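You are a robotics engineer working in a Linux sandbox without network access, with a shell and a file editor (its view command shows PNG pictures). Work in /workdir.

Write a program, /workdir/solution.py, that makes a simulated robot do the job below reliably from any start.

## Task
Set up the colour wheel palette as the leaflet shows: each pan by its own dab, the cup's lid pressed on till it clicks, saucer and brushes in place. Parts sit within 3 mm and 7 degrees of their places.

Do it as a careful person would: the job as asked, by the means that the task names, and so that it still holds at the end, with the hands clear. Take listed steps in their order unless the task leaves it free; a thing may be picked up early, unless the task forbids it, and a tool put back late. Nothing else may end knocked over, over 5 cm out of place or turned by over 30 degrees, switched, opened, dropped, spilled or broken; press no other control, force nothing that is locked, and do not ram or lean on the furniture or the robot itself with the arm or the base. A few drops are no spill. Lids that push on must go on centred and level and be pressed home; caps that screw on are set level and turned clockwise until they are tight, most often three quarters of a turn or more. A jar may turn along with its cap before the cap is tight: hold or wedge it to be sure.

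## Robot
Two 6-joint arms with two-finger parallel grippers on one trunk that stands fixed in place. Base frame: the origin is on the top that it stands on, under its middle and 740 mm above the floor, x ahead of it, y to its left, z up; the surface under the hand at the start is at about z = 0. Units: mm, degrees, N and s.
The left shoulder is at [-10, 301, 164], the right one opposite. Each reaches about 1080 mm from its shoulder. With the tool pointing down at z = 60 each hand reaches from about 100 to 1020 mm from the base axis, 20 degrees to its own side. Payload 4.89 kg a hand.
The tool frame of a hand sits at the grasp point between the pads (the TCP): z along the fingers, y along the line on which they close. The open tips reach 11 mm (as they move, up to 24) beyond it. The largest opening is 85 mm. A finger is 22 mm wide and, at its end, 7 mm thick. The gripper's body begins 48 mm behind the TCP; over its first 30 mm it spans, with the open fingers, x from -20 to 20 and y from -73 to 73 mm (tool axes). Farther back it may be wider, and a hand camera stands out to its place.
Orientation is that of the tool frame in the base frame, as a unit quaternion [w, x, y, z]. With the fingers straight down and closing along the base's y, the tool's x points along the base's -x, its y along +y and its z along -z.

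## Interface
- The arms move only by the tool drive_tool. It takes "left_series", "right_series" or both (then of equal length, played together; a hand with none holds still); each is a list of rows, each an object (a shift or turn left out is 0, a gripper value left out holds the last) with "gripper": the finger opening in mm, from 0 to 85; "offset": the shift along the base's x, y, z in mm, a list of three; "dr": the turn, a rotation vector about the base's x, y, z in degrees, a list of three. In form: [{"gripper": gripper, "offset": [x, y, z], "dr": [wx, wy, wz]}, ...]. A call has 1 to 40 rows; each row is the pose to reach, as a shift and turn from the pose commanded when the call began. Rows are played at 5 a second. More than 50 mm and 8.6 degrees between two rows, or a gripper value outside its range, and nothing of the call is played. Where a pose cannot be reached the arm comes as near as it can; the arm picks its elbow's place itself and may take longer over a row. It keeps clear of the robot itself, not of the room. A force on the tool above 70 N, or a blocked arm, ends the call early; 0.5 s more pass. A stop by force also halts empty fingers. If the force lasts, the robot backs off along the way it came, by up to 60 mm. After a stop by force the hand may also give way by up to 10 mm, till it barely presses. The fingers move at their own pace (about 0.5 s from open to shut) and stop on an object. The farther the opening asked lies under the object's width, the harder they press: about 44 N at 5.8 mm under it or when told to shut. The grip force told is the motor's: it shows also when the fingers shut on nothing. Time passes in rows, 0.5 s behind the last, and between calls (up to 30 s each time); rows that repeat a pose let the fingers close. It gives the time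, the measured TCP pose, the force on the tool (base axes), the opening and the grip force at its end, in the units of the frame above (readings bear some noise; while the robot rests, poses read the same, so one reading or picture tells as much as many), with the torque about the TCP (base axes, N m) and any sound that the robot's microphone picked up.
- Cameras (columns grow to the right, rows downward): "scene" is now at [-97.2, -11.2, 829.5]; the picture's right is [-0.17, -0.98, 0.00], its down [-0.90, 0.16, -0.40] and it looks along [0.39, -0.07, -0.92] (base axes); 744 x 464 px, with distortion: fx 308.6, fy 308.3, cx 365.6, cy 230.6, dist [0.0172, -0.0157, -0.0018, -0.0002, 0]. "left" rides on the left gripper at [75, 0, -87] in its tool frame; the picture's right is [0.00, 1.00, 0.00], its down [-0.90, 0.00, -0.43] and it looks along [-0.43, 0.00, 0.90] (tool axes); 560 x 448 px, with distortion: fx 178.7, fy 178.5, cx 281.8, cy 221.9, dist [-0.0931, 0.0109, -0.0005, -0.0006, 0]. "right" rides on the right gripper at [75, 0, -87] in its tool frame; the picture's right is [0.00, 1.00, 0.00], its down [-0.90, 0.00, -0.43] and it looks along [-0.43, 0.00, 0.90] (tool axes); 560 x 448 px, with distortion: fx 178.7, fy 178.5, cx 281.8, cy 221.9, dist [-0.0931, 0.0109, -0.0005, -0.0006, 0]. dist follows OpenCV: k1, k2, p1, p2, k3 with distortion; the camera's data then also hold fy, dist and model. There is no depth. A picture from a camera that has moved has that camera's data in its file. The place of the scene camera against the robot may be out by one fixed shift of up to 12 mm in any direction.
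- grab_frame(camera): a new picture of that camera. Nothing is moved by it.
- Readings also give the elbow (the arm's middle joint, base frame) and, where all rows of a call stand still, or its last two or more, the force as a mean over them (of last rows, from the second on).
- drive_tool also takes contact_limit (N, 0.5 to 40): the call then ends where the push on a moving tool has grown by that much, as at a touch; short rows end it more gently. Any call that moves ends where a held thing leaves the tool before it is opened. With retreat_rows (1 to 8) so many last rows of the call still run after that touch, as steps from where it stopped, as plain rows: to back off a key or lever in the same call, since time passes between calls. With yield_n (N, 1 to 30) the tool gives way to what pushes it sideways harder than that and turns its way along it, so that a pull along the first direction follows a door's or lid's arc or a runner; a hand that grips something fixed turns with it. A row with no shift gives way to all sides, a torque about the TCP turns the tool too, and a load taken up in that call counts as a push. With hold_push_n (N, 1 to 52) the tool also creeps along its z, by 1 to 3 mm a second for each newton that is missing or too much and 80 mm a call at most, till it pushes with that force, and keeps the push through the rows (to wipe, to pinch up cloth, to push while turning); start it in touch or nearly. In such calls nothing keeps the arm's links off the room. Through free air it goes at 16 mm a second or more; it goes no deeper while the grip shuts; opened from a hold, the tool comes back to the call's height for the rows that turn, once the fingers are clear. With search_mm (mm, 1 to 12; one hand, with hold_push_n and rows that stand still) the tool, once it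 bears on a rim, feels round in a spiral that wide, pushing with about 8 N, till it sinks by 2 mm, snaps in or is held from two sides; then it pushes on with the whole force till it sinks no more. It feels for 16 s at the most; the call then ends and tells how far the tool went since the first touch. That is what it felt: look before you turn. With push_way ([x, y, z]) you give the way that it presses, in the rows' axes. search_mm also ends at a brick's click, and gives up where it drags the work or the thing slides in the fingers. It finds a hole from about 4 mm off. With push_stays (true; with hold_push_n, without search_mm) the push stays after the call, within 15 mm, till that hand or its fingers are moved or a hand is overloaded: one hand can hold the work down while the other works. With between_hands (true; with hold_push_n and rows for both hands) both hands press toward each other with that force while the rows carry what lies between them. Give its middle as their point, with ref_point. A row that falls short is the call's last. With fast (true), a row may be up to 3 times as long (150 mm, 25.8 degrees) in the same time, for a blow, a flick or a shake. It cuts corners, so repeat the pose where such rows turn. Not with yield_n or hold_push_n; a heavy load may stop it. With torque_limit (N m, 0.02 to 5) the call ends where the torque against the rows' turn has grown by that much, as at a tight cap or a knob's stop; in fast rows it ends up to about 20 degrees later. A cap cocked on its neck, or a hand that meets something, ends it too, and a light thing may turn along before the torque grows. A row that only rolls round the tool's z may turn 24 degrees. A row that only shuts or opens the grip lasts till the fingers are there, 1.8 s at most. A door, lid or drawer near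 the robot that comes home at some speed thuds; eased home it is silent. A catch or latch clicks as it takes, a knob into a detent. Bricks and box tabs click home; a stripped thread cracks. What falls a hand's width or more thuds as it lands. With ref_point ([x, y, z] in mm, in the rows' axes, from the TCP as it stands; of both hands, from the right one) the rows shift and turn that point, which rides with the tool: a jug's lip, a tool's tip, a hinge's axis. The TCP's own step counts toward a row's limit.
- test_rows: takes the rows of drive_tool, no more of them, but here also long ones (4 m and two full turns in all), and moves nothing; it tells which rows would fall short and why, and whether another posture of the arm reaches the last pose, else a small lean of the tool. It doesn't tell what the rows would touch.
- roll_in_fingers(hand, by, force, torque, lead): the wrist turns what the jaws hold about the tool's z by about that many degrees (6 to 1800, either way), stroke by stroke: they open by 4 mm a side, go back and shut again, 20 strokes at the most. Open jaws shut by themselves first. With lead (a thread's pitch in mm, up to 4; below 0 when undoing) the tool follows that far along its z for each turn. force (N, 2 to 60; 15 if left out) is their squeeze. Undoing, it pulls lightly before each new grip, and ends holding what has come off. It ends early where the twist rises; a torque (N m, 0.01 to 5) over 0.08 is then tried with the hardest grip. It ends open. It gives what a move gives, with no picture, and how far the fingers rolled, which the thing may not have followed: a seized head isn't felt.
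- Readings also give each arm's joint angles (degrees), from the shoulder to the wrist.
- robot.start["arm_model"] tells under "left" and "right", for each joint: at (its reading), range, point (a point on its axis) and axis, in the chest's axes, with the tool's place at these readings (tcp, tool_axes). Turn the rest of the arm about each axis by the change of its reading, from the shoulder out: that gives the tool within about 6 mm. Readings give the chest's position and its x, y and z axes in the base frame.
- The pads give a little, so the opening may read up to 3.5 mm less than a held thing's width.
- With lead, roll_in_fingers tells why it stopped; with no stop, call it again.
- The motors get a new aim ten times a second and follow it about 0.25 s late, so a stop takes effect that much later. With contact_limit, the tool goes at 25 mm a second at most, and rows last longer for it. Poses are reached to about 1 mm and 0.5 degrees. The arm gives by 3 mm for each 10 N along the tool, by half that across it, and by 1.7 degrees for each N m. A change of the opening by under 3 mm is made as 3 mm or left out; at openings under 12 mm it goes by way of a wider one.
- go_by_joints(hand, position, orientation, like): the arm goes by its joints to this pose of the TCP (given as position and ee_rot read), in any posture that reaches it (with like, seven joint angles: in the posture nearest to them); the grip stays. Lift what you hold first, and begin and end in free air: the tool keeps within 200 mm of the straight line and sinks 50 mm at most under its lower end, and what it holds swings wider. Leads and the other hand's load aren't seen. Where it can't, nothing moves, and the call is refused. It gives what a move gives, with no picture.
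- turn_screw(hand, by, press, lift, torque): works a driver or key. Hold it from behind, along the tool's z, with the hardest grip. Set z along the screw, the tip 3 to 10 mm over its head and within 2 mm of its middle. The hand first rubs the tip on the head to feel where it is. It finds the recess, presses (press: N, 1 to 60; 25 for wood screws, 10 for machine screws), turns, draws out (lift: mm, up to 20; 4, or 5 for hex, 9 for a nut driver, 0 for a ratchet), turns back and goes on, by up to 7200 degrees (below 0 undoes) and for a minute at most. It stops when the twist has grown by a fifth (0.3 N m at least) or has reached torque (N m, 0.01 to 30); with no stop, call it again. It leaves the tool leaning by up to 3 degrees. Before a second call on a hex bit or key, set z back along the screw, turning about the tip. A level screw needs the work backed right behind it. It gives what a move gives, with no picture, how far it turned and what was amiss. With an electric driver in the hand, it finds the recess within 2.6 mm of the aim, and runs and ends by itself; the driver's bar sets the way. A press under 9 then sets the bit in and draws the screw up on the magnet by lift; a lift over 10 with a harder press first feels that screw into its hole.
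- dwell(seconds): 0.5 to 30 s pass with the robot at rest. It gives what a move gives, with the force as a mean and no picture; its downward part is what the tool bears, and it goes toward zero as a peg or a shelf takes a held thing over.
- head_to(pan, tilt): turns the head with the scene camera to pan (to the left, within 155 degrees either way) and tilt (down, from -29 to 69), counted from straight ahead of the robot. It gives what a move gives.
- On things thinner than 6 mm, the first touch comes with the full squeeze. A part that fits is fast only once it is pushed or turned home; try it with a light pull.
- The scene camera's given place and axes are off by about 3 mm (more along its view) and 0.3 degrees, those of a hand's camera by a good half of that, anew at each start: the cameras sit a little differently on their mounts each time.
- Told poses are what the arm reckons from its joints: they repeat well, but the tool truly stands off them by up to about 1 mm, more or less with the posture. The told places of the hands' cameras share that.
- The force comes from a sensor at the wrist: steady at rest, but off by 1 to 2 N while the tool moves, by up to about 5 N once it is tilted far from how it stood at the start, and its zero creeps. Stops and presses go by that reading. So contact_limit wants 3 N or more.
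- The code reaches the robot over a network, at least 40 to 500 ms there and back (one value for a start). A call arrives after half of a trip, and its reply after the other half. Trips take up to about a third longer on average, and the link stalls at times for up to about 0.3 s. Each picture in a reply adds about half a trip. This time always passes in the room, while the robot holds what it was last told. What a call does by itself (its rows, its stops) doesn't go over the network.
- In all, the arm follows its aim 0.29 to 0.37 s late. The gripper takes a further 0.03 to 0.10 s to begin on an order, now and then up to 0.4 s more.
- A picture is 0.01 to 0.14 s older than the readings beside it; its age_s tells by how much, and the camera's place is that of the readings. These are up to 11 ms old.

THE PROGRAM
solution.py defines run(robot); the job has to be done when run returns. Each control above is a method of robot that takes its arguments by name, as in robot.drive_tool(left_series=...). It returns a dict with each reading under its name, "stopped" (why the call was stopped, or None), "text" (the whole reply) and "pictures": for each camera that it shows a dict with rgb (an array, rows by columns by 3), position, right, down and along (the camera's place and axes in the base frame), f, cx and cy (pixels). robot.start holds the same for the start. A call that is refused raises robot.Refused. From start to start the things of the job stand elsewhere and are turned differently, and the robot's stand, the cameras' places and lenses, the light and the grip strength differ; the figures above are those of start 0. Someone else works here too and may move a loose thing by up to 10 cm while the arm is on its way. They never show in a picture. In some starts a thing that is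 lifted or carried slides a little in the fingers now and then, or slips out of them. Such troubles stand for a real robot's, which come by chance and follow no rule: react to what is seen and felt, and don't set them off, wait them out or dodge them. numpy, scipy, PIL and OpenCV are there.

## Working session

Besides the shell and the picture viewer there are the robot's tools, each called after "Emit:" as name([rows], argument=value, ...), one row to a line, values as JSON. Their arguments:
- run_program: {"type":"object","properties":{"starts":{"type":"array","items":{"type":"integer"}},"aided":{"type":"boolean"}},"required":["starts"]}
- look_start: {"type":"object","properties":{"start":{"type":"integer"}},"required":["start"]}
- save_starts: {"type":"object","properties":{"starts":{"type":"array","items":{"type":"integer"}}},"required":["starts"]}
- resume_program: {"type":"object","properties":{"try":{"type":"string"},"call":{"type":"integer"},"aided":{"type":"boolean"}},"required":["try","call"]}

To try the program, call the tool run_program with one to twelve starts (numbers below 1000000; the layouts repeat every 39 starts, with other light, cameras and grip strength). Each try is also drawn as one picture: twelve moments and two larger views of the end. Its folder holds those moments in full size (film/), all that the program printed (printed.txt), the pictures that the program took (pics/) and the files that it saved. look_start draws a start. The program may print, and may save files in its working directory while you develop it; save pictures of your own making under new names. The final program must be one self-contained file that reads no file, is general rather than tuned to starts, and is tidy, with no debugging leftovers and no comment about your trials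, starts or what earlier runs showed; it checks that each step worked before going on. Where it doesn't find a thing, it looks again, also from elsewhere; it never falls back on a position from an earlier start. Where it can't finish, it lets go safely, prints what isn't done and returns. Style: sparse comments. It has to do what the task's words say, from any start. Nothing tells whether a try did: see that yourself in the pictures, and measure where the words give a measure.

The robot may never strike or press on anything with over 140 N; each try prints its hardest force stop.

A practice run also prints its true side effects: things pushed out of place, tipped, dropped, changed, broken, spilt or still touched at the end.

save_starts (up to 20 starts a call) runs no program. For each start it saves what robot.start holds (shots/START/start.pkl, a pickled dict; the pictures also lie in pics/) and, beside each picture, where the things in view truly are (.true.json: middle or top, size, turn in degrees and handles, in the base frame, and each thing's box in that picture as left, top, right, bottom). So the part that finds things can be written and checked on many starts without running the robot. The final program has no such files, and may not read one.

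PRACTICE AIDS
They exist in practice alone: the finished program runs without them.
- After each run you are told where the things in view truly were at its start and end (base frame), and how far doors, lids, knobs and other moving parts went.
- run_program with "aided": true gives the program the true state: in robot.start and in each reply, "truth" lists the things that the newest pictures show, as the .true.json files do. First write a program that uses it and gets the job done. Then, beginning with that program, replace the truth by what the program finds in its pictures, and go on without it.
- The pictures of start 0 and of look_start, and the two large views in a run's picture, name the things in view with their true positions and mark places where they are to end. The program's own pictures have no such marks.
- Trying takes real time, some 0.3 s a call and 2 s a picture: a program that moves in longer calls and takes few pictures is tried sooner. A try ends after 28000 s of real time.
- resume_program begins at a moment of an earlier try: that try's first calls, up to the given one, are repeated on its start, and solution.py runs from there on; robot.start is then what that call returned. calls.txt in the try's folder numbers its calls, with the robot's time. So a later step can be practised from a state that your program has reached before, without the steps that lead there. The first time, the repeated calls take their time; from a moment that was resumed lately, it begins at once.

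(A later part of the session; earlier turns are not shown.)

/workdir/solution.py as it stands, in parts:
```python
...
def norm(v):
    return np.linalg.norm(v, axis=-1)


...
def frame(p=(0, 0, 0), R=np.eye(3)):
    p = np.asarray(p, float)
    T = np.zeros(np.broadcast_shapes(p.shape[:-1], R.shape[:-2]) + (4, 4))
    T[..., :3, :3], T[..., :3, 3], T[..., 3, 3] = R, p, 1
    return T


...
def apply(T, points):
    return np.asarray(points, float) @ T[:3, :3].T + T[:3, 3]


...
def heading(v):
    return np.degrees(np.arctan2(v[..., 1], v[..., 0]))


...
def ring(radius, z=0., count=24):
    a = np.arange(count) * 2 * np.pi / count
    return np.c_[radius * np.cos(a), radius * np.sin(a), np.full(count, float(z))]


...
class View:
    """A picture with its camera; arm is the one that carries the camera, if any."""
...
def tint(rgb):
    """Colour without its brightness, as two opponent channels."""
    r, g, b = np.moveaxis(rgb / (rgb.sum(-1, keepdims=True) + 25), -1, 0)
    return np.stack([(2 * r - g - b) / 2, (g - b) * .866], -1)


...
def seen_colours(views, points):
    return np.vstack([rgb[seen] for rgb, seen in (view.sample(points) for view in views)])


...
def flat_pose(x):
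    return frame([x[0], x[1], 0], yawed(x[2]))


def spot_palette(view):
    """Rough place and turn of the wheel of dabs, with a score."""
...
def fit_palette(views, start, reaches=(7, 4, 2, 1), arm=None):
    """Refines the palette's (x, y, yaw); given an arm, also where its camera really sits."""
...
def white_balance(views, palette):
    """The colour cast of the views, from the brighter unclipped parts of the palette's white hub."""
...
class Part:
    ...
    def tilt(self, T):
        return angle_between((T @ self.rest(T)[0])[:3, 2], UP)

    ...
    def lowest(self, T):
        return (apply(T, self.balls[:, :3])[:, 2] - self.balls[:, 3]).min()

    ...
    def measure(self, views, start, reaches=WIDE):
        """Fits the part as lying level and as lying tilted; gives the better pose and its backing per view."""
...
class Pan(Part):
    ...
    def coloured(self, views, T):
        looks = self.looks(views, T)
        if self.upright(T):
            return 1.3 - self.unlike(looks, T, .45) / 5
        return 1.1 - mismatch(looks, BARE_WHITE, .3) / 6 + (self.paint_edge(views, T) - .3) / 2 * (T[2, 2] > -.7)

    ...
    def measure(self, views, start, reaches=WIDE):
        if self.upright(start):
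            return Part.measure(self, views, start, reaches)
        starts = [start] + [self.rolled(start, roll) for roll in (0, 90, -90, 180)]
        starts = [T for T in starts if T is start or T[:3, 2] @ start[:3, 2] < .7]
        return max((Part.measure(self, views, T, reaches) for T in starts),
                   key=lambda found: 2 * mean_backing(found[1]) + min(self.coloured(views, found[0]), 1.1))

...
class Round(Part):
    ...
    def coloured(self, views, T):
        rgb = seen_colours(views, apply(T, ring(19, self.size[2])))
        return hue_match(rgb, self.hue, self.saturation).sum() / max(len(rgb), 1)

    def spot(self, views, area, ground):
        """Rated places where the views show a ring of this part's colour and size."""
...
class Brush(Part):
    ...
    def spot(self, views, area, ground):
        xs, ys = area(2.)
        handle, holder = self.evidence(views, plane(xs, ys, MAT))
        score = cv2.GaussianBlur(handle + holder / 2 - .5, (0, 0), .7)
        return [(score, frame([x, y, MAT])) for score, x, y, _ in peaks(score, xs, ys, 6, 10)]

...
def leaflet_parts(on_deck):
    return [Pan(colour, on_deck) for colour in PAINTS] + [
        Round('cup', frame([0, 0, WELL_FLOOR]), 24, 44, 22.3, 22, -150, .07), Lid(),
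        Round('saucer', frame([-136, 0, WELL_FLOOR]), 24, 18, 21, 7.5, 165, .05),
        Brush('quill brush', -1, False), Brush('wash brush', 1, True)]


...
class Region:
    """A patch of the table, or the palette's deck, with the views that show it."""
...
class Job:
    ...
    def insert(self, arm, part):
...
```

```bash
cd /workdir && sed -n 1,330p src/d_job.py
```

```text
# ---------------------------------------------------------------- the job

def back(T, distance):
    return T @ frame(-distance * UP)


class Region:
    """A patch of the table, or the palette's deck, with the views that show it."""

    def __init__(self, views, middle, half, deck):
        self.views, self.middle, self.half, self.deck = views, middle, half, deck
        self.ground = PALETTE_TOP - 3 if deck else MAT - 2

    def area(self, step):
        return [middle + np.arange(-half, half, step) for middle, half in zip(self.middle, self.half)]


class Job:
    def __init__(self, robot):
        self.robot, self.state = robot, robot.start
        self.arms = [Arm(self, 'left', 1), Arm(self, 'right', -1)]
        self.parts = leaflet_parts(self.on_deck)
        self.cup, self.lid = (next(part for part in self.parts if part.name == name) for name in ('cup', 'lid'))
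        self.palette, self.middle_y, self.surveys, self.clicked = None, 0., 0, False
        self.holders = []

    def listen(self, reply):
        if self.cup.done and re.search('heard:.*(snap|click)', reply['text']):
            self.clicked = True

    # ------------------------------------------------------------ the room

    def furniture_distance(self, p):
        """Distance to the leaflet behind the palette, the back wall, the side panel and the table."""
        x, y, z = p[..., 0], p[..., 1] - self.middle_y, p[..., 2]
        leaflet = np.max([(440 + .55 * z - x) * .87, z - 285, abs(y) - 310], 0)
        return np.min([leaflet, 700 - x, np.max([545 - y, z - 240, 190 - x], 0), z], 0)

    def deck(self):
        return [block(apply(self.palette, (x, 0, 0)), PALETTE_TOP, radius)
                for x, radius in ((0, 110), (-136, 31), (95, 45))]

    def blocks(self, skip=None, deck=True):
        found = [block(apply(self.palette, (123.6, y, 0)), SOCKET_TOP, 13) for y in (-33.1, 33.1)]
        if not self.surveys:
            found += [block((300, self.middle_y + y), 150, 0, (170, 150)) for y in (-330, 330)]
        for part in self.parts:
            if part is not skip and part.pose is not None and all(part is not arm.held for arm in self.arms):
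                found += part.blocks()
                if part.lost and isinstance(part, Brush):
                    found.append(block(self.seat(part)[:3, 3], 150, 10))
        return found + self.holders + self.deck() * deck

    def on_deck(self, p):
        return block_distance(p * [1, 1, 0], self.deck()) < 0

    def sunk(self, part, T):
        """How deep the part would reach into the table or the palette at that pose."""
        return (WELL_FLOOR if self.on_deck(part.middle(T)) else 0) - 1 - part.lowest(T)

    def plausible(self, part, T):
        return self.sunk(part, T) < 5 and not part.doubted(T)

    def seat(self, part):
        return self.palette @ part.seat

    def rise(self):
        """Lifts hands that start low, perhaps behind the leaflet, straight up."""
        for arm in self.arms:
            if arm.pose[2, 3] < 335 and arm.line(shifted(arm.pose, (340 - arm.pose[2, 3]) * UP), 30):
                raise Trouble('the hand cannot rise')

    def park(self, arm):
        goal = tool_pose([370, self.middle_y + arm.side * 400, 220, 90 * arm.side, 0, 0])
        if arm.off(goal)[0] > 5:
            arm.travel(goal, None if arm.held else 85.)

    # ------------------------------------------------------------ finding things

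    def place_palette(self, views, start, reaches=(7, 4, 2, 1)):
        x, backing = fit_palette(views, start, reaches)
        if len(backing) > 50 and backing.mean() > .42:
            self.palette = flat_pose(x)
            return True
        return False

    def palette_coords(self):
        return np.r_[self.palette[:2, 3], heading(self.palette[:3, 0])]

    def find_palette(self):
        pictures = self.robot.start['pictures']
        views = [View(pictures['scene'])] + [View(pictures[arm.name], arm) for arm in self.arms]
        for pan, tilt in ((0, 66), (20, 60), (-20, 60), (None, None)):
            score, x = max((spot_palette(view) for view in views), key=lambda found: found[0])
            if score > .5:
                self.palette, self.middle_y = flat_pose(x), x[1]
                return
            if pan is not None:
                self.state = self.robot.head_to(pan=pan, tilt=tilt)
                views = [View(self.robot.grab_frame(camera='scene')['pictures']['scene'])]
        raise Trouble('the palette is not in sight')

    def track_palette(self, arm, view):
        """Updates the palette's pose from the view; returns False if that took a look from elsewhere."""
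        if self.place_palette([view], self.palette_coords()):
            return True
        for variant in range(3):
            score, x = spot_palette(view)
            if score > .5 and self.place_palette([view], x):
                return variant == 0
            arm.travel(shifted(self.lookout(arm, variant), 60 * UP))
            view = arm.look()
        raise Trouble('the palette is not in sight')

    def lookout(self, arm, variant=0):
        x, y, yaw = ((375, 250, 0), (400, 330, -25), (350, 160, 30), (400, 480, 60))[variant]
        return tool_pose([x, self.middle_y + arm.side * y, 220, yaw * arm.side, 0, 0])

    def circle_palette(self, arm):
        """Views of the palette from three sides, as far as the arm gets there."""
        views = []
        tall = self.surveys and any((part.done or part.lost) and isinstance(part, Brush) for part in self.parts)
        for yaw in arm.side * np.array([60, -30, -120]):
            place = self.palette[:3, 3] + yawed(yaw)[:, 0] * 60 + UP * (205 if tall else 125)
            try:
                arm.travel(tool_pose([*place, yaw, 0, 0]), 85.)
                views.append(arm.look())
            except NoWay:
                continue
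        return views

    def calibrate(self, arm):
        """Learns from the palette where the hand's camera really sits and what its colour cast is."""
        views = self.circle_palette(arm)
        if len(views) > 1:
            x, backing = fit_palette(views, self.palette_coords(), (7, 4, 2, 1, 1), arm)
            if backing.mean() > .42 and norm(x[4:]) < 7:
                arm.camera_shift, self.palette = x[4:], flat_pose(x)
            arm.white = white_balance(views, self.palette)

    def overlook(self, arm, variant, with_deck):
        """Looks at the arm's side of the table, and perhaps the palette's deck; leaves the arm parked."""
        self.park(arm.other)
        arm.travel(self.lookout(arm, variant), 85.)
        views, regions, outer = [arm.look()], [], variant == 3
        if not outer:
            self.track_palette(arm, views[0])
        if not self.surveys:
            self.middle_y = self.palette[1, 3]
            self.calibrate(arm)
        elif with_deck:
            regions.append(Region(self.circle_palette(arm), self.palette[:2, 3], (175, 175), True))
        self.park(arm)
        middle = (315, self.middle_y + arm.side * (600 if outer else 260))
        return [r for r in regions if r.views] + [Region(views + [arm.look()], middle, (255, 300), False)]

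    def survey(self, arms, variant=0):
        """Looks over those arms' sides for the lost parts and for the loose ones believed to be there."""
        regions = [region for arm in arms for region in self.overlook(arm, variant, arm is arms[0])]
        self.surveys += 1
        wanted = [part for part in self.parts
                  if not part.done and (part.lost or (variant == 0 and self.arms_for(part)[0] in arms))]
        for part in wanted:
            part.lost = True
        for part in wanted:
            if not isinstance(part, Pan):
                self.find_by_colour(part, regions)
        self.find_pans([part for part in wanted if isinstance(part, Pan)], regions)
        for part in wanted:
            if part.lost:
                self.find_fallen(part, regions)

    def candidates(self, regions, spot, count):
        """The best places from spot in each region at which a lost part could be, as (score, pose, views)."""
        known = STAND + [b for part in self.parts if not part.lost for b in part.blocks()]
        for region in regions:
            found = []
            for score, T in sorted(spot(region.views, region.area, region.ground), key=lambda f: -f[0]):
                p = apply(T, 8 * UP) * [1, 1, 0]
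                inside = block_distance(p, self.deck())
                if (block_distance(p, known) > 4 and self.furniture_distance(p + 10 * UP - [25, 0, 0]) > 5
                        and (inside < 12 if region.deck else inside > -6)):
                    found.append((score, T, region.views))
            yield from found[:count]

    def find_by_colour(self, part, regions):
        for score, T, views in sorted(self.candidates(regions, part.spot, 6), key=lambda f: -f[0]):
            if score > .55:
                T, backing = part.measure(views, T)
                if np.nanmax(np.r_[backing, 0]) > .35 and part.coloured(views, T) > .45 and self.plausible(part, T):
                    return part.found(T, views)

    def find_pans(self, pans, regions):
        def spot(views, area, ground):
            tops = spot_rectangles(views, *area(1.25), ground + 17, (16, 10))
            return [(score, shifted(T, -17 * UP)) for score, T in tops]

        if not pans:
            return
        found, costs = [], []
        for score, start, views in self.candidates(regions, spot, 14):
            T, backing = pans[0].measure(views, start)
            middle, looks = pans[0].middle(T), pans[0].looks(views, T)
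            doubt = (5 * max(1.4 - score - np.nan_to_num(backing).max(), 0)
                     + max(abs(middle[2] - start[2, 3] - 8) - 6, 0) / 2)
            new = all(norm(middle - pans[0].middle(other)) > 14 for other, _ in found)
            if new and pans[0].upright(T):
                found.append((T, views))
                costs.append([pan.unlike(looks, T) + doubt if self.plausible(pan, T) else 9 for pan in pans])
        costs = np.vstack(costs + [np.full((len(pans), len(pans)), 4.)])
        for k, n in zip(*linear_sum_assignment(costs)):
            if k < len(found):
                pans[n].found(*found[k])

    def find_fallen(self, part, regions):
        best = 1.3
        for score, T, views in self.candidates(regions, part.spot_fallen, 4):
            T, backing = part.measure(views, T)
            rating = score / 2 + mean_backing(backing) + part.coloured(views, T) / 2
            if rating > best and part.coloured(views, T) > .5 and self.plausible(part, T):
                best = rating
                part.found(T, views)

    def arms_for(self, part):
        """Both arms, the one on the part's side first."""
        left = part.pose is None or part.pose[1, 3] > self.middle_y
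        return self.arms if left else self.arms[::-1]

    def search(self, part):
        for variant in range(4):
            self.survey(self.arms_for(part)[:1] if variant == 0 else self.arms, variant)
            if part.lost and variant == 0 and isinstance(part, Brush):
                before = part.pose
                self.inspect(part)
                part.pose = before if part.lost else part.pose
            if not part.lost:
                return
            part.misses = part.misses[:len(part.misses) * (variant == 0)]
        raise NoWay('not found')

    def look_across(self, arm, part, *tools):
        """A view of the part from another side than those from which the camera sees it at these tool poses."""
        middle = part.middle(part.pose)
        yaw, top = arm.coords(tools[-1])[3], middle[2] + part.rest(part.pose)[1][2] / 2
        turn, ahead, aside, up = (a.ravel() for a in np.meshgrid(
            range(-120, 121, 30), (-20, 30, 80), (-60, 0, 60), (65, 115)))
        turned = yawed(yaw + turn)
        poses = frame(middle * [1, 1, 0] + (turned @ np.c_[ahead, aside, top + up][..., None])[..., 0], turned @ DOWN)
        rays = (poses @ CAMERA)[:, :3] - middle
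        apart = np.min([angle_between(rays, (tool @ CAMERA)[:3] - middle) for tool in tools], 0)
        slant = angle_between(rays, UP)
        cost = (np.maximum(45 - apart, 0) / 8 + abs(turn) / 90 + norm(rays) / 60
                + np.maximum(slant - 30, 0) / 8 + np.maximum(part.least_slant - slant, 0))
        room = arm.clearance(poses, self.blocks(), max(arm.width, 40))
        for k in [k for k in np.argsort(cost) if room[k] > 12][:4]:
            try:
                arm.travel(poses[k], max(arm.width, 40))
                return [arm.look()]
            except NoWay:
                continue
        return []

    def observe(self, part, views):
        """Measures the part again; the newest view must show it about where it was believed to be."""
        T, backing = part.measure(views, part.pose)
        colour = max(part.coloured(views[-1:], T), part.coloured(part.views + views, T) * (backing[-1] > .42))
        if not (backing[-1] > .33 and colour > .5 and self.sunk(part, T) < 6):
            part.missed()
            raise Trouble('it is not where it was')
        part.pose = shifted(T, max(self.sunk(part, T), 0) * UP)

    # ------------------------------------------------------------ choosing a grip

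    def seat_poses(self, arm, part, grip, width):
        """The tool poses that put the held part in its place, as (room, pose)."""
        poses = self.seat(part) @ frame(R=yawed(np.array(part.seat_turns, float))) @ grip
        blocks = self.blocks(part, deck=False)
        room = np.min([arm.clearance(T, blocks, width + 5, np.zeros((0, 4)))
                       for T in (poses, shifted(poses, (part.depth + 25) * UP))], 0)
        return list(zip(room, poses))

    def options(self, arm, part, level, direct):
        """The best few (grip, width, opening) for that arm; direct ones can also set the part in its place."""
        cost, grips, widths, openings, exact = part.grips(level)
        tools, blocks = part.pose @ grips, self.blocks(part, deck=False)
        room, lowest = np.zeros((2, len(tools)))
        for opening in np.unique(openings):
            k = openings == opening
            room[k] = np.min([arm.clearance(back(tools[k], d), blocks, opening) for d in (0, part.above)], 0)
            tips = cuboid((-11, 11), (-opening / 2 - 3, opening / 2 + 3), [fingertip(widths[k][0] - 2)])
            lowest[k] = (tools[k, 2, :3] @ tips.T).min(1) + tools[k, 2, 3]
        floor = PALETTE_TOP if self.on_deck(part.pose[:3, 3]) else 0 if part.tilt(part.pose) < 5 else MAT - 1
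        turn = norm(rotvec(tools[:, :3, :3] @ arm.pose[:3, :3].T))
        cost = cost + np.maximum(7 - room, 0) / 1.5 + turn / 70 + 1.2 * (lowest < MAT + .5)
        for grip in part.tried_grips:
            cost += 2.5 * ((abs(grips[:, :3, 1] @ grip[:3, 1]) > .99) & (norm((grips - grip)[:, :3, 3]) < 4))
        possible = (room > (1.5 if level else 3.5)) & (lowest > floor + .5) & (exact | (not direct))
        found = []
        for k in [k for k in np.argsort(cost) if possible[k]][:150]:
            seat_room = max(r for r, _ in self.seat_poses(arm, part, grips[k], widths[k])) if direct else 7
            if seat_room > 1.5:
                found.append((cost[k] + max(7 - seat_room, 0) / 1.5, k))
                if len(found) == 8:
                    break
        return [(grips[k], widths[k], openings[k]) for _, k in sorted(found)[:3]]

    def grip_choices(self, part):
        """Yields (arm, grip, width, opening, direct), the most promising first."""
        near, far = self.arms_for(part)
        for arm, level, direct in ((near, 0, True), (near, 1, True), (near, 2, False), (near, 1, False),
                                   (far, 0, True), (far, 1, True), (near, 3, False), (far, 2, False)):
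            self.park(arm.other)
            for option in self.options(arm, part, level, direct):
                yield (arm, *option, direct)
        part.lost = True
        raise NoWay('no grip can be reached')

    def reach_for(self, part):
        """Brings an open hand to just above the part."""
        for arm, grip, width, opening, direct in self.grip_choices(part):
            goal = part.pose @ grip
            try:
                arm.travel(back(goal, part.above), opening)
            except NoWay:
                continue
            if arm.reaches(np.array([back(goal, d) for d in np.linspace(part.above, 0, 4)])):
                return arm, grip, width, direct
```

```bash
cd /workdir && sed -n 331,630p src/d_job.py
```

```text
    # ------------------------------------------------------------ handling

    def pick(self, part):
        """Takes the part up; returns the arm, and whether the grip will do to set the part in its place."""
        arm, grip, *_ = next(self.grip_choices(part))
        views = self.look_across(arm, part, back(part.pose @ grip, part.above))
        if views:
            self.observe(part, part.views + views)
        for _ in range(4):
            arm, grip, width, direct = self.reach_for(part)
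            views.append(arm.look())
            self.observe(part, views if len(views) > 1 else part.views + views)
            shift, turn = arm.off(back(part.pose @ grip, part.above))
            if shift < 4 and turn < 6:
                break
        else:
            part.lost = True
            raise Trouble('the looks at it do not agree')
        part.views, goal = views, part.pose @ grip
        part.tried_grips.append(grip)
        arm.settle(back(goal, part.above - 4))
        arm.line(goal, 6, contact_limit=6)
        if arm.off(goal)[0] > 4.5:
            raise Trouble('the fingers met something')
        arm.fingers(width - part.squeeze)
        if not width - part.squeeze + .7 < arm.reading('opening') < width + 3:
            opening = arm.reading('opening')
            part.missed()
            arm.fingers(max(opening, width) + 10)
            raise Trouble(f'the grip missed ({opening} mm)')
        grip = inverse(part.pose) @ arm.pose
        if isinstance(part, Brush):
            self.holders += part.holder()
        arm.take(part, grip)
        if arm.line(shifted(arm.pose, (part.depth + 22) * UP), 12):
            raise Trouble('stopped while lifting')
        arm.check_hold()
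        return arm, direct

    def carry_over(self, arm, part):
        """Brings the part over its place and returns the turn about its axis with which it is to go in."""
        seats = self.seat_poses(arm, part, arm.grip, arm.width)
        costs = [max(7 - room, 0) / 1.5 + abs(arm.coords(T)[3] - arm.coords(arm.pose)[3]) / 90 for room, T in seats]
        for k in [k for k in np.argsort(costs) if seats[k][0] > 1][:5]:
            try:
                arm.travel(shifted(seats[k][1], (part.depth + 22) * UP))
            except NoWay:
                continue
            if arm.reaches(np.array([shifted(seats[k][1], d * UP) for d in (20, 10, 0)])):
                return frame(R=yawed(part.seat_turns[k]))
        raise NoWay('its place cannot be reached with this grip')

    def measure_in_hand(self, arm, view):
        """Corrects the grip by where the picture shows the held part."""
        part, tool = arm.held, view.tool
        start = tool @ inverse(arm.grip)
        play, swivel, reaches = [4, .5, .7], [.5, 2, .5], NARROW
        if isinstance(part, Brush):
            if angle_between(start[:3, 2], -tool[:3, 2]) < 24:
                return
            play, swivel, reaches = [.3, .3, .3], [.5, 8, .5], (10, *WIDE)

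        def prior(T):
            shift = (part.middle(T) - part.middle(start)) @ tool[:3, :3]
            return np.r_[shift / play, rotvec(T[:3, :3] @ start[:3, :3].T) @ tool[:3, :3] / swivel]

        T, backing = part.fit([view], start, reaches, prior)
        if len(backing[0]) > 8 and backing[0].mean() > .45:
            arm.take(part, inverse(T) @ tool)

    def insert(self, arm, part):
        turn = self.carry_over(arm, part)
        view = arm.look()
        if not self.track_palette(arm, view):
            turn = self.carry_over(arm, part)
        for spiral in (4, 8):
            arm.check_hold()
            self.measure_in_hand(arm, view)
            goal = self.seat(part) @ turn @ arm.grip
            arm.settle(shifted(goal, (part.depth + 6) * UP))
            if self.lower(arm, part, goal, spiral):
                return
            arm.line(shifted(goal, (part.depth + 22) * UP))
            view = arm.look()
            self.place_palette([view], self.palette_coords())
        raise Trouble('it does not go in')

    def lower(self, arm, part, goal, spiral):
        """Lowers the held part by touch; where it bears on a rim, feels round for the way in."""
        def is_in(slack):
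            return arm.pose[2, 3] < goal[2, 3] + part.depth * slack or (part is self.lid and self.clicked)

        for force in part.pushes:
            arm.line(shifted(arm.pose, (goal[2, 3] - 4 - arm.pose[2, 3]) * UP), 1.5, contact_limit=force)
            arm.check_hold()
            if is_in(.55 if part is self.lid else .3):
                return True
        arm.drive([{'offset': [0, 0, 0]}] * 2, hold_push_n=8, search_mm=spiral, push_way=[0, 0, -1])
        return is_in(.55)

    def withdraw(self, arm, part):
        """Opens the fingers and backs away from the part."""
        arm.let_go(arm.width + 7)
        arm.line(back(arm.pose, part.above + 4), 12, contact_limit=15)

    def press_lid(self, arm):
        """Presses on the lid with both fingertips, unless they feel it sitting cocked on the rim."""
        width = 32.
        top = apply(self.seat(self.lid), UP * (self.lid.size[2] + fingertip(width)))
        goal = tool_pose([*top, arm.coords(arm.pose)[3], 0, 0])
        arm.line(shifted(goal, 16 * UP))
        arm.fingers(width)
        arm.line(shifted(goal, -4 * UP), 1.5, contact_limit=4)
        touch = arm.pose
        presses = ((18, 34), (24, 40)) if touch[2, 3] < goal[2, 3] + 5 else ()
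        for depth, force in presses:
            arm.line(shifted(touch, -depth * UP), 1., contact_limit=force)
            arm.line(shifted(touch, 2 * UP))
            if self.clicked:
                break
        arm.line(shifted(goal, 20 * UP))
        arm.fingers(65)

    def set_aside(self, arm):
        """Puts the held part down on free table, as nearly upright as the hand can."""
        part, blocks = arm.held, self.blocks()
        yaw, lean = (a.ravel() for a in np.meshgrid(range(-180, 180, 30), range(-70, 71, 5)))
        lying = frame(R=yawed(yaw) @ rotation(np.outer(lean, [0, 1, 0])) @ DOWN) @ inverse(arm.grip)
        cost = np.array([part.awkward(T) for T in lying]) + abs(lean) / 20
        lying[:, :3, 3] = [-part.middle(T) * [1, 1, 0] - part.lowest(T) * UP + T[:3, 3] for T in lying]
        spots = [np.array([x, self.middle_y + arm.side * y, 0]) for x in (490, 540) for y in (390, 440)]
        for spot in sorted(spots, key=lambda p: -min(block_distance(p, blocks), 70))[:3]:
            tools = shifted(lying, spot) @ arm.grip
            room = arm.clearance(shifted(tools, 7 * UP), blocks, arm.width + 7, np.zeros((0, 4)))
            total = cost + np.maximum(14 - room, 0) / 4 + norm(rotvec(tools[:, :3, :3] @ arm.pose[:3, :3].T)) / 90
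            for k in [k for k in np.argsort(total) if room[k] > 3.5][:4]:
                try:
                    arm.travel(shifted(tools[k], 22 * UP))
                except NoWay:
                    continue
                arm.line(shifted(tools[k], -4 * UP), 1.5, contact_limit=4)
                self.withdraw(arm, part)
                part.pose = part.levelled(part.pose)
                part.pose = shifted(part.pose, (spot[2] - part.lowest(part.pose)) * UP)
                return
        raise Trouble('there is nowhere to put it down')

    def at_seat(self, part, view):
        """A quick check: does this one view agree closely with the part being in its place?"""
        seat = self.seat(part)
        T, backing = part.fit([view], seat, NARROW, lambda T: np.r_[T[2, 3] - seat[2, 3], T[:2, 2] * 50] * 3)
        return (len(backing[0]) > 8 and backing[0].mean() > .5 and norm((T - seat)[:2, 3]) < part.play / 2
                and part.twist(T, seat) < 4 and part.coloured([view], T) > .5)

    def examine(self, part, views):
        """Measures the part near its place from several sides, and notes whether it is in it."""
        seat = self.seat(part)
        T, backing = part.measure(views, seat)
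        x, y, z = part.middle(T) - part.middle(seat)
        part.lost = not (np.nanmax(np.r_[backing, 0]) > .33 and part.coloured(views, T) > .5 and z > -5)
        part.done = (not part.lost and norm([x, y, max(z, z / -2)]) < part.play
                     and part.tilt(T) < 11 and part.twist(T, seat) < 7)
        part.pose, part.views = (seat if part.done or part.lost else T), list(views)

    def confirm(self, arm, part):
        """Checks from two sides, and in doubt from a third, that the part is in its place."""
        views = [arm.look()]
        for _ in range(2):
            part.pose = self.seat(part)
            views += self.look_across(arm, part, *(view.tool for view in views))
            self.place_palette(views, self.palette_coords())
            self.examine(part, views)
            if part.done:
                return

    def inspect(self, part):
        """Brings a hand's camera close to the part's place and checks it."""
        part.pose = self.seat(part)
        for arm in self.arms_for(part):
            self.park(arm.other)
            if self.look_across(arm, part, arm.pose):
                return self.confirm(arm, part)

    def compare_pans(self, views):
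        """Judges the paints in the wells against each other, and notes pans that are in another one's well."""
        pans = [part for part in self.parts if isinstance(part, Pan) and part.done]
        looks = [pan.looks(views, self.seat(pan)) for pan in pans]
        costs = np.array([[min(mismatch(seen, pan.paint, .27), 5) ** 2 for pan in pans] for seen in looks], ndmin=2)
        for well, k in zip(*linear_sum_assignment(costs - 2 * np.eye(len(pans)))):
            if well != k:
                pans[k].found(self.seat(pans[well]), views)
                pans[k].done = False

    def review(self):
        """Looks all placed parts over once more."""
        arm = min(self.arms, key=lambda arm: norm((arm.pose - self.palette)[:2, 3]))
        self.park(arm.other)
        views = self.circle_palette(arm)
        if views:
            self.track_palette(arm, views[-1])
            self.place_palette(views, self.palette_coords())
            self.compare_pans(views)
        for part in self.parts:
            covered = part is self.cup and self.clicked
            if part.done and not covered and not any(self.at_seat(part, view) for view in views):
                self.inspect(part)

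    def in_the_way(self, part):
        """Loose parts that lie where this one is to go."""
        points = apply(self.seat(part), part.balls[:, :3])
        return [other for other in self.parts if not (other is part or other.lost or other.done)
                and block_distance(points, other.blocks()).min() < 0]

    def place(self, part):
        """One try at bringing the part to its place, or a step nearer to it."""
        if part.lost:
            self.search(part)
        if part is not self.lid and norm(part.middle(part.pose) - part.middle(self.seat(part))) < 5:
            self.inspect(part)
        if part.done or part.lost:
            return
        for other in self.in_the_way(part):
            self.set_aside(self.pick(other)[0])
        arm, direct = self.pick(part)
        if not direct:
            return self.set_aside(arm)
        self.insert(arm, part)
        self.withdraw(arm, part)
        if part is self.lid:
            self.press_lid(arm)
        self.confirm(arm, part)
        if part is self.lid and not self.clicked:
            part.done = False
            raise Trouble('it did not click')

    def put_down(self, arm):
        try:
            self.set_aside(arm)
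        except Trouble:
            if arm.held:
                height = arm.held.lowest(arm.pose @ inverse(arm.grip))
                arm.line(shifted(arm.pose, -(height + 3) * UP), 6, contact_limit=5)
                self.withdraw(arm, arm.held)

    def recover(self):
        """After a failed step: puts down what is held and gets the fingers clear."""
        for arm in self.arms:
            try:
                if arm.holds():
                    self.put_down(arm)
                elif arm.held:
                    arm.held.lost = True
                    arm.let_go(arm.width + 7)
                if arm.pose[2, 3] < 110:
                    arm.line(back(arm.pose, 40), contact_limit=15)
            except Trouble as trouble:
                print(f'{arm.name} hand: {trouble}')

    def attempt(self, what, step, *args):
        """Runs the step; returns what went wrong in it, if anything did."""
        try:
            step(*args)
        except (Trouble, ValueError, IndexError, cv2.error) as trouble:
            print(f'{what}: {trouble}')
            self.recover()
            return trouble

    def wants_work(self, part):
        return not part.done and (part is not self.lid or (self.cup.done and not self.clicked))

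    def persist(self, part):
        """Keeps trying to place the part, unless it turns out twice that it cannot be found or reached."""
        dead_ends = 0
        for _ in range(7):
            if self.wants_work(part) and dead_ends < 2:
                dead_ends += isinstance(self.attempt(part.name, self.place, part), NoWay)

    def work(self):
        self.find_palette()
        self.rise()
        for variant in range(3):
            if not self.attempt('survey', self.survey, self.arms, variant):
                break
        for _ in range(3):
            for part in self.parts:
                self.persist(part)
            self.attempt('last look', self.review)
            if not any(self.wants_work(part) for part in self.parts):
                break
        for arm in self.arms:
            self.attempt(arm.name + ' hand', self.park, arm)


def run(robot):
    job = Job(robot)
    job.attempt('stopped', job.work)
    undone = [part.name for part in job.parts if not part.done]
    print('Not done: ' + ', '.join(undone) if undone else 'Everything is in its place.')
```

```bash
cd /workdir && cat src/c_arm.py; cat src/x_dev.py; cat mont.py; cat runs/038_start3909/pics/041_right.json
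```

```text
# ---------------------------------------------------------------- moving

class Trouble(Exception):
    """A step did not work; the caller looks again and retries."""


class NoWay(Trouble):
    """No way to do it was found, and nothing was touched."""


class Arm:
    def __init__(self, job, name, side):
        self.job, self.robot, self.name, self.side = job, job.robot, name, side
        self.width = self.asked = 85.
        self.load = np.zeros((0, 4))
        self.camera_shift, self.white = np.zeros(3), np.ones(3)
        self.held = self.grip = None

    def reading(self, key):
        return self.job.state[f'{self.name}_{key}']

    @property
    def pose(self):
        w, x, y, z = self.reading('ee_rot')
        return frame(self.reading('position'), Rotation.from_quat([x, y, z, w]).as_matrix())

    @property
    def other(self):
        return next(arm for arm in self.job.arms if arm is not self)

    def coords(self, T):
        """Inverse of tool_pose, with the yaw unwound to the turn that the wrist really has."""
        lean = swing(-UP, T[:3, 2])
        yaw = heading((rotation(-lean) @ T[:3, :3] @ DOWN)[:, 0])
        posture = Posture(self.side, T[None])
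        wound = posture.pan[0] - posture.roll[0]
        return np.r_[T[:3, 3], wound + wrap(yaw - wound), lean[:2]]

    def balls(self, T, width, load):
        local = np.vstack([hand_balls(width), load])
        posture = Posture(self.side, T)
        hand = T[:, None, :3, 3] + local[:, :3] @ T[:, :3, :3].transpose(0, 2, 1)
        centres = np.concatenate([hand, posture.wrist, posture.forearm], 1)
        return centres, np.r_[local[:, 3], 45, 45, 53, [52] * 6], posture

    def clearance(self, T, blocks, width=None, load=None):
        """For each pose, the least room to the robot itself, to the furniture and to the blocks."""
        T = np.reshape(T, (-1, 4, 4))
        p, r, posture = self.balls(T, self.width if width is None else width, self.load if load is None else load)
        own = [(segment_distance(p[:, :-6], a[:, None], b[:, None]) - r[:-6] - size).min(1)
               for a, b, size in posture.bars]
        q, sizes, away = self.other.balls(self.other.pose[None], self.other.width, self.other.load)
        big, theirs = r > 15, sizes > 15
        near = [(norm(p[:, big, None] - q[0, theirs]) - r[big, None] - sizes[theirs]).min((1, 2)) - 15]
        near += [(segment_distance(p, a[0], b[0]) - r - size).min(1) - 15 for a, b, size in away.bars]
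        fixed = np.minimum(segment_distance(p, *MAST) - 20, block_distance(p, STAND)) - 2
        around = np.minimum(self.job.furniture_distance(p), block_distance(p, blocks))
        return np.min([posture.room, np.min(own, 0) - 2, *near, (np.minimum(fixed, around) - r).min(1)], 0)

    def rows(self, poses, width=None):
        start = self.pose
        grip = {} if width is None else {'gripper': float(width)}
        rows, turn = [], np.zeros(3)
        for T in poses:
            short = rotvec(T[:3, :3] @ start[:3, :3].T)
            turn = min((short, short - 360 * unit(short)), key=lambda v: norm(v - turn))
            rows.append({'offset': (T[:3, 3] - start[:3, 3]).tolist(), 'dr': turn.tolist(), **grip})
        return rows

    def drive(self, rows, **options):
        try:
            self.job.state = self.robot.drive_tool(**{self.name + '_series': rows}, **options)
        except self.robot.Refused as refusal:
            raise Trouble(f'move refused: {refusal}')
        self.job.listen(self.job.state)
        return self.job.state['stopped']

    def off(self, T):
        return norm(self.pose[:3, 3] - T[:3, 3]), norm(rotvec(self.pose[:3, :3] @ T[:3, :3].T))

    def reaches(self, poses):
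        poses = poses[np.unique(np.linspace(0, len(poses) - 1, 30).round().astype(int))]
        try:
            reply = self.robot.test_rows(**{self.name + '_series': self.rows(poses)})
        except self.robot.Refused:
            return False
        return 'fall short' not in reply['text']

    @staticmethod
    def sample(corners, step, turn=7.5):
        """Poses along straight legs through the corners, at most step and turn apart."""
        path = []
        for a, b in zip(corners, corners[1:]):
            d = b - a
            count = max(norm(d[:3]) / step, np.hypot(d[3], norm(d[4:])) / turn)
            if count > .02:
                path.append(np.linspace(a, b, int(count) + 2)[1:])
        return [tool_pose(leg) for leg in path or [corners[-1][None]]]

    def routes(self, a, b):
        """Ever more roundabout ways from a to b, as lists of corners."""
        def lifted(q, z, straight):
            back = UP if straight else -tool_pose(q)[:3, 2]
            return np.r_[q[:3] + back * max(z - q[2], 0) / max(back[2], .5), q[3:]]

        yield [a, b]
        heights = [z for z in (80, 120, 160, 200, 250, 310) if z > min(a[2], b[2]) + 10] or [0]
        for z in heights:
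            yield [a, lifted(b, z, False), b]
            yield [a, lifted(a, z, False), b]
            for straight in (False, True):
                yield [a, lifted(a, z, straight), lifted(b, z, straight), b]
        rng = np.random.default_rng(0)
        for k in range(260):
            ends = [lifted(q, q[2] + rng.uniform(0, 40 + k), rng.random() < .4) for q in (a, b)]
            hub = ends[0] + rng.uniform(0, 1, 6) * (ends[1] - ends[0])
            hub[:3] = rng.uniform(250, 470), hub[1] + rng.normal() * (30 + k / 3), rng.uniform(80, 130 + k)
            hub[4:] *= rng.random()
            yield [a, ends[0], hub, ends[1], b]

    def plan(self, goal, width, margin=14.):
        """Routes to the goal, best first; near its ends a route may be as tight as they are."""
        a, b = self.coords(self.pose), self.coords(goal)
        blocks = self.job.blocks()
        ends = self.clearance(tool_pose([a, b]), blocks, width)
        found, good = [], 0
        for corners in self.routes(a, b):
            path = np.concatenate(self.sample(corners, 14., 7.5))
            gone = np.cumsum(np.r_[0, norm(np.diff(path[:, :3, 3], axis=0))])
            wanted = np.minimum(margin, np.minimum(ends[0] - 1 + gone / 5, ends[1] - 1 + (gone[-1] - gone) / 5))
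            lack = max((wanted - self.clearance(path, blocks, width)).max(), 0)
            if lack < margin - 4:
                effort = sum(len(leg) + 1 for leg in self.sample(corners, 45.))
                found.append((effort + 10 * lack, len(found), corners))
                good += lack == 0
                if good >= (1 if len(corners) < 5 else 4):
                    break
        return [corners for _, _, corners in sorted(found)]

    def travel(self, goal, width=None):
        """Goes round all known obstacles to the goal, and brings the fingers to width on the way."""
        if width is not None and width < self.width - 10:
            self.fingers(width)
        for corners in self.plan(goal, self.width if width is None else max(width, self.width))[:5]:
            legs = self.sample(corners, 36. if len(self.load) else 46.)
            if self.reaches(np.concatenate(legs)):
                break
        else:
            raise NoWay('no clear way')
        poses = []
        for leg in legs:
            if len(leg) > 1:
                last = self.coords(leg[-2]) * .3 + self.coords(leg[-1]) * .7
                leg = np.insert(leg, -1, tool_pose(last), 0)
            poses += list(leg)
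        while poses:
            count, start = 0, self.pose[:3, :3]
            while count < min(len(poses), 40) and norm(rotvec(poses[count][:3, :3] @ start.T)) < 165:
                count += 1
            stopped = self.drive(self.rows(poses[:count], width))
            self.width = self.width if width is None else width
            if stopped or self.off(poses[count - 1])[0] > 6:
                raise Trouble(f'stopped on the way: {stopped}')
            poses = poses[count:]

    def line(self, goal, step=15., width=None, **options):
        """A straight move; returns why it was stopped, if it was."""
        poses = self.sample([self.coords(self.pose), self.coords(goal)], step, 5.)[0]
        stopped = self.drive(self.rows(poses, width), **options)
        self.width = self.width if width is None else width
        return stopped

    def settle(self, goal):
        for _ in range(2):
            shift, turn = self.off(goal)
            if shift > .8 or turn > .6:
                self.line(goal)

    def fingers(self, width):
        self.drive([{'gripper': float(min(width, 85))}] * 2)
        self.asked, self.width = width, max(width, self.reading('opening'))

    def take(self, part, grip):
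        """Notes that the part is held, with the tool at the pose grip in its frame."""
        self.held, self.grip = part, grip
        self.load = np.c_[apply(inverse(grip), part.balls[:, :3]), part.balls[:, 3]]

    def holds(self):
        return self.held is not None and self.reading('opening') > (self.asked + self.width) / 2

    def check_hold(self):
        if not self.holds():
            raise Trouble('it slipped out of the fingers')

    def let_go(self, width):
        if not self.held.lost:
            self.held.found(self.pose @ inverse(self.grip), [])
        self.held, self.load = None, np.zeros((0, 4))
        self.fingers(width)

    def look(self):
        reply = self.robot.grab_frame(camera=self.name)
        self.job.listen(reply)
        return View(reply['pictures'][self.name], self)


import pickle, time, traceback
_run = run
ONLY=[];DROP={}
def run(robot):
    LOG=[];f=open('log.txt','w');TR={};J=[]
    np.set_printoptions(precision=1,suppress=True,linewidth=200)
    TN={'cup':'water cup','lid':'splash lid','saucer':'glazed saucer'}
    def tn(p): return TN.get(p.name,p.name.replace(' pan',' paint pan'))
    def upd(r):
        t=r.get('truth') if isinstance(r,dict) else None
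        if isinstance(t,dict): t=t['things']
        for u in t or []: TR[u['name']]=u
    upd(robot.start)
    def w(*a): print(f"{J[0].state['time_s']:6.1f}" if J else '',*a,file=f,flush=True)
    def err(p,T=None):
        T=p.pose if T is None else T;u=TR.get(tn(p))
        if T is None: return 'none'
        s=f"{p.middle(T)} t{angle_between(T[:3,2],UP):.0f}"
        if u: s+=f" err {p.middle(T)-u['centre']} y{0 if p.radius else wrap(heading(T[:3,0])-u['yaw'],180):.0f} truetilt {u['tilt']}"
        return s
    class R:
        Refused=robot.Refused;start=robot.start;n=0
        def __getattr__(s,k):
            def call(**kw):
                R.n+=1;arm=next((a for a in J[0].arms if a.held),None) if J else None
                if k=='drive_tool' and arm and len(kw)==1 and DROP.get(arm.held.name) and TAG[-1].startswith('insert') and len(kw[arm.name+'_series'])>3:
                    lean,frac=DROP[arm.held.name].pop(0);key=arm.name+'_series';rows=kw[key]
                    r=robot.drive_tool(**{key:rows[:max(int(len(rows)*frac),1)]});J[0].state=r
                    if lean: robot.drive_tool(**{key:[{'offset':[0,0,4.*i],'dr':(arm.pose[:3,1]*lean*i/10).tolist()} for i in range(1,11)]})
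                    robot.drive_tool(**{key:[{'gripper':arm.asked+25}]*5});r=robot.drive_tool(**{key:[{'gripper':arm.asked}]*2});r['stopped']='DROPPED'
                else: r=getattr(robot,k)(**kw)
                upd(r)
                if k=='drive_tool':
                    o={a:b for a,b in kw.items() if 'series' not in a};h='left' if 'left_series' in kw else 'right'
                    snd=[l for l in r['text'].split('\n') if 'sound' in l or 'heard' in l or 'click' in l or 'thud' in l or 'went since' in l]
                    snd+=[l[:150] for l in r['text'].split('\n') if 'short' in l]
                    if o or r['stopped'] or snd: w(f'   #{R.n}',o,'z',r[h+'_position'][2],'F',r[h+'_contact_force'],'o',r[h+'_opening'],re.sub(r'; the commanded.*|\(\w+ hand\)|stopped in|the force on the tool changed by as much as was asked','',str(r['stopped']))[:110],snd)
                if k=='test_rows' and 'fall short' in r['text']: w('   TEST',r['text'][:160].replace('\n',' '))
                return r
            return call
    R.TR=TR;R.tn=staticmethod(tn)
    init=Job.__init__
    def i2(s,r): init(s,r);J.append(s)
    Job.__init__=i2
    look=Arm.look
    def l2(s):
        v=look(s);LOG.append(dict(view=dict(v.__dict__,arm=None,rgb=v.rgb.round().clip(0,255).astype(np.uint8)),hand=s.name,tag=TAG[-1],truth=dict(TR),n=R.n,shift=s.camera_shift,white=s.white,palette=J[0].palette,grip=s.grip if s.held else None,poses={p.name:p.pose for p in J[0].parts}));return v
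    Arm.look=l2;TAG=['']
    def hook(cls,name,after):
        fn=getattr(cls,name)
        def g(s,*a,**k):
            TAG.append(name+' '+' '.join(x.name for x in a if isinstance(x,Part)))
            try: r=fn(s,*a,**k)
            except Trouble as e:
                if not hasattr(e,'seen'): w('!!',TAG[-1],e)
                e.seen=1;raise
            finally: TAG.pop()
            if after: after(s,r,*a)
            return r
        setattr(cls,name,g)
    last=[None]
    for c in (Part,Brush):
        def mk(fn):
            def m(s,*a):
                r=fn(s,*a);last[0]=r;return r
            return m
        c.measure=mk(c.measure)
    hook(Job,'survey',lambda s,r,*a:w('survey',s.palette_coords(),[x.camera_shift for x in s.arms],'lost',[p.name for p in s.parts if p.lost],*[f'\n      {p.name} {err(p)}' for p in s.parts if not p.done and not p.lost and tn(p) in TR and norm(p.middle(p.pose)-TR[tn(p)]['centre'])>5]))
    hook(Job,'observe',lambda s,r,p,v:w('  obs',err(p),'b',(last[0][1]*100).round(),'c',round(p.coloured(v[-1:],p.pose),2)))
    hook(Job,'reach_for',lambda s,r,p:w(f'reach #{R.n}',p.name,r[0].name,r[0].coords(p.pose@r[1]),'slant',round(angle_between(r[1][:3,2],-UP)),r[2],r[3]))
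    hook(Job,'pick',lambda s,r,p:w('  picked',r[0].reading('opening'),r[0].reading('finger_force'),inverse(r[0].grip)[:3,3]))
    hook(Job,'measure_in_hand',lambda s,r,arm,v:w('  in hand',inverse(arm.grip)[:3,3],err(arm.held,arm.pose@inverse(arm.grip)),'pal',s.palette_coords()))
    hook(Job,'insert',lambda s,r,arm,p:w('  home',(arm.pose@inverse(arm.grip)-s.seat(p))[:3,3]))
    lf=[None];fit=Part.fit
    def f2(s,*a): lf[0]=fit(s,*a);return lf[0]
    Part.fit=f2
    hook(Job,'at_seat',lambda s,r,p,v:w('  SEATED' if r else '  ?seat',p.name,(lf[0][0]-s.seat(p))[:3,3],round(p.twist(lf[0][0],s.seat(p))),round(np.mean(np.r_[lf[0][1][0],0]),2),round(p.coloured([v],lf[0][0]),2),err(p,s.seat(p))))
    hook(Job,'examine',lambda s,r,p,v:w('  EXAM ok' if p.done else '  !!NOT SEATED',p.name,p.middle(last[0][0])-p.middle(s.seat(p)),err(p,last[0][0]),(last[0][1]*100).round(),round(p.coloured(v,last[0][0]),2)))
    for n in ('set_aside','calibrate','overlook','search','track_palette','look_across','confirm','press_lid','review','inspect')+(('confirm_look','circle_palette') if hasattr(Job,'confirm_look') else ()): hook(Job,n,(lambda s,r,*a:w('  aside done')) if n=='set_aside' else (lambda s,r,*a:w('  click',s.clicked)) if n=='press_lid' else (lambda s,r,*a:w(f'  {"review"} done')) if n=='review' else None)
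    if DROP.get('swap'):
        sv=Job.survey
        def s2(s,*a):
            sv(s,*a)
            if s.surveys==1:
                a,b=[p for p in s.parts if p.name in DROP['swap']];a.pose,b.pose,a.views,b.views=b.pose,a.pose,b.views,a.views
        Job.survey=s2
    if ONLY:
        pl=Job.place
        def p2(s,p):
            if p.name in ONLY: return pl(s,p)
            p.done=True
        Job.place=p2
    try: _run(R())
    except Exception: w(traceback.format_exc());print(traceback.format_exc()[-600:])
    job=J[0]
    for p in job.parts:
        u=TR.get(tn(p));S=job.seat(p)
        if p.name not in('lid','saucer') and u and (norm(p.middle(S)-u['centre'])>2.6 or u['tilt']>4 or (not p.radius and abs(wrap(heading(S[:3,0])-u['yaw'],180))>5)): w('FINAL off',p.name,err(p,S))
    w('END',R.n,time.process_time())
    pickle.dump(LOG,open('log.pkl','wb'))
import sys, cv2, numpy as np
def mont(ims, cols):
    h=max(i.shape[0] for i in ims); w=max(i.shape[1] for i in ims)
    rows=(len(ims)+cols-1)//cols
    o=np.zeros((rows*h,cols*w,3),np.uint8)
    for k,i in enumerate(ims):
        o[k//cols*h:k//cols*h+i.shape[0],k%cols*w:k%cols*w+i.shape[1]]=i
    return o
{"position": [265.0, -45.6, 211.3], "right": [-0.8682, -0.4962, 0.001], "down": [-0.4474, 0.7837, 0.4308], "along": [-0.2146, 0.3736, -0.9024], "f": 178.7, "cx": 281.8, "cy": 221.9, "fy": 178.5, "dist": [-0.0931, 0.0109, -0.0005, -0.0006, 0], "model": "radial", "age_s": 0.034}
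```

```bash
cd /workdir && python3 - <<'E'
import cv2,numpy as np
d='runs/038_start3909/pics/'
fs=['028_right','041_right','615_right','618_right']
ims=[cv2.imread(d+f+'.png') for f in fs]
for im,f in zip(ims,fs): cv2.putText(im,f,(5,25),0,.7,(0,0,255),2)
cv2.imwrite('tmp/m.png',np.vstack([np.hstack(ims[:2]),np.hstack(ims[2:])]))
E
```

```text
(no output)
```

View /workdir/tmp/m.png

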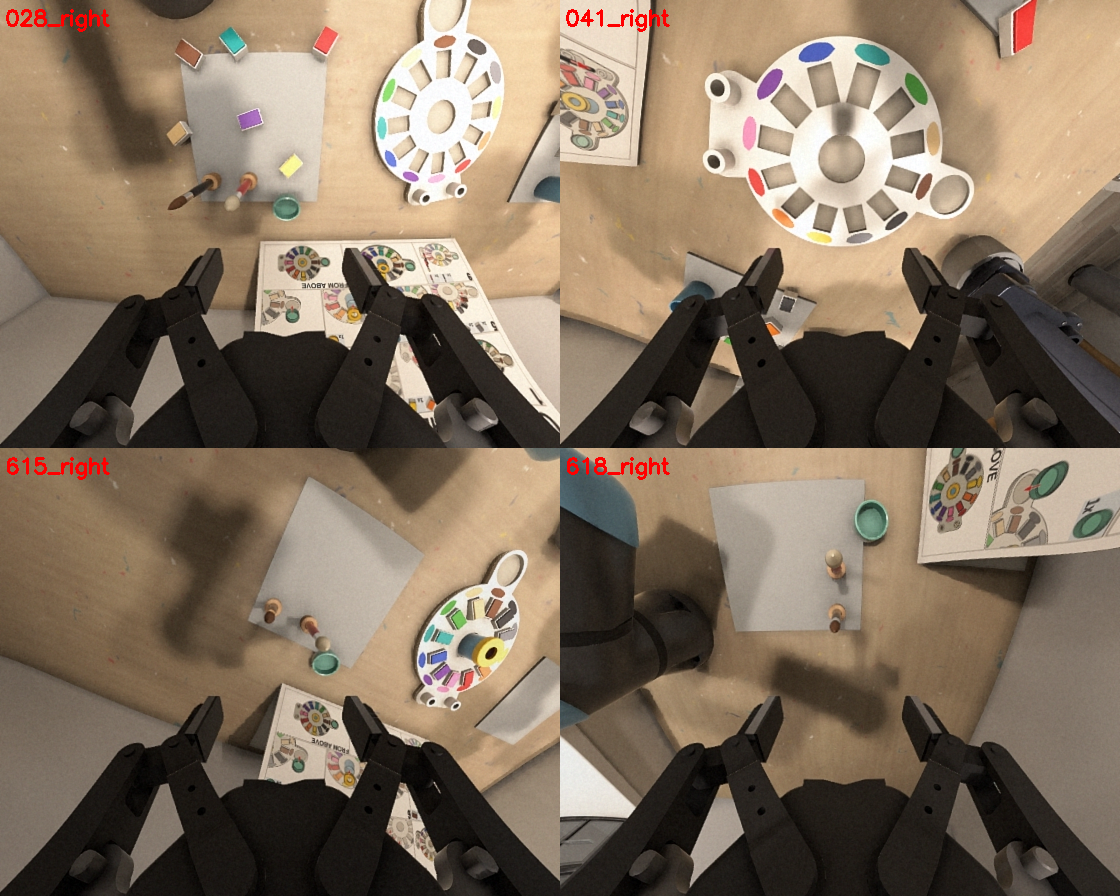

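```bash
cd /workdir && cat > rp.py <<'E'
import sys,json,cv2,numpy as np,glob,os
sys.path.insert(0,'/workdir')
import solution as S
from solution import *
np.set_printoptions(precision=2,suppress=True,linewidth=200)
class FA:
    def __init__(s): s.camera_shift=np.zeros(3); s.white=np.ones(3); s.w=85
    def reading(s,k): return s.w
CAMR=np.array([[0,1,0],[-.9,0,-.43],[-.43,0,.9]]); u,_,v=np.linalg.svd(CAMR); CAMR=u@v
def load(d,name,arm,w=85):
    j=json.load(open(f'{d}/pics/{name}.json')); j['rgb']=cv2.imread(f'{d}/pics/{name}.png')[...,::-1]
    A=np.array([j['right'],j['down'],j['along']]); R=A.T@CAMR
    arm.pose=frame(np.array(j['position'])-R@[75,0,-87],R); arm.w=w
    return View(j,arm)
def calib(d,names,arm):
    vs=[load(d,n,arm) for n in names]
    sc,x=max((spot_palette(v) for v in vs),key=lambda f:f[0])
    x,b=fit_palette(vs,x); x,b=fit_palette(vs,x[:3],(7,4,2,1,1),arm)
    arm.camera_shift=x[4:]; arm.white=white_balance(vs,flat_pose(x)); return flat_pose(x)
E
cat > t_s1.py <<'E'
from rp import *
d='runs/038_start3909'; a=FA()
pal=calib(d,['034_right','038_right','041_right'],a); print(pal[:2,3],a.camera_shift,a.white)
parts=leaflet_parts(lambda p:False); s=[p for p in parts if p.name=='saucer'][0]
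for names in (['028_right','046_right'],['615_right','618_right'],['638_right','641_right'],['660_right','663_right']):
    vs=[load(d,n,a) for n in names]
    R=Region(vs,(315,-31-260),(255,300),False)
    for sc,T in s.spot(vs,R.area,R.ground)[:2]:
        T2,b=s.measure(vs,T)
        print(names,round(sc,2),T[:3,3],T2[:3,3],round(s.tilt(T2)),b,round(s.coloured(vs,T2),2),s.lowest(T2))
    c=seen_colours(vs,apply(T,ring(19,18)))
    T=s.spot(vs,R.area,R.ground)[0][1]
    for v in vs:
        c=seen_colours([v],apply(T,ring(19,18))); t=tint(c); print('   ',np.median(c,0),np.median(heading(t)%360),np.median(norm(t)))
E
python3 t_s1.py
```

```text
[255.61 -27.95] [ 1.36  0.28 -3.19] [1.   1.   0.99]
['028_right', '046_right'] 0.31 [ 406. -269.    4.] [ 406.99 -270.53    4.62] 11 [0.87 0.87] 0.42 0.20571749287852015
['028_right', '046_right'] 0.29 [ 164. -335.    4.] [ 164.2  -332.81    6.8 ] 15 [0.34 0.36] 0.35 1.1074813178323613
    [ 91.66 122.13 105.72] 143.40915 0.07904735
    [111.11 147.02 127.77] 144.59457 0.0754374
['615_right', '618_right'] 0.36 [ 280. -119.    4.] [ 283.05 -117.03    5.81] 15 [0.48  nan] 0.48 0.11964622132270097
['615_right', '618_right'] 0.34 [ 406. -271.    4.] [ 406.77 -271.07    6.27] 11 [0.81 0.87] 0.42 1.856421068275509
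    [202.63 212.29 199.49] 146.73267 0.024707537
    [nan nan nan] nan nan
['638_right', '641_right'] 0.35 [ 266. -113.    4.] [ 264.77 -112.37    5.99] 0 [0.27  nan] 0.51 5.487051037420024
['638_right', '641_right'] 0.31 [ 404. -267.    4.] [ 406.74 -270.23    4.14] 12 [0.88 0.87] 0.39 -0.4254521962824249
    [166.35 209.37 198.7 ] 172.09789 0.048834495
    [nan nan nan] nan nan
['660_right', '663_right'] 0.36 [ 406. -271.    4.] [ 407.81 -269.09    0.9 ] 11 [0.88 0.85] 0.51 -3.4455842396808003
['660_right', '663_right'] 0.16 [ 434. -259.    4.] [ 438.33 -254.87   -1.87] 0 [0.17 0.13] 0.17 -2.377947432555223
    [118.57 145.94 126.14] 146.06245 0.07603152
    [ 96.43 128.07 109.35] 145.14122 0.08289475
numpy/_core/fromnumeric.py:3860: RuntimeWarning: Mean of empty slice.
  return _methods._mean(a, axis=axis, dtype=dtype,
numpy/_core/_methods.py:136: RuntimeWarning: invalid value encountered in divide
  ret = um.true_divide(
numpy/_core/_methods.py:144: RuntimeWarning: invalid value encountered in divide
  ret = ret.dtype.type(ret / rcount)
```

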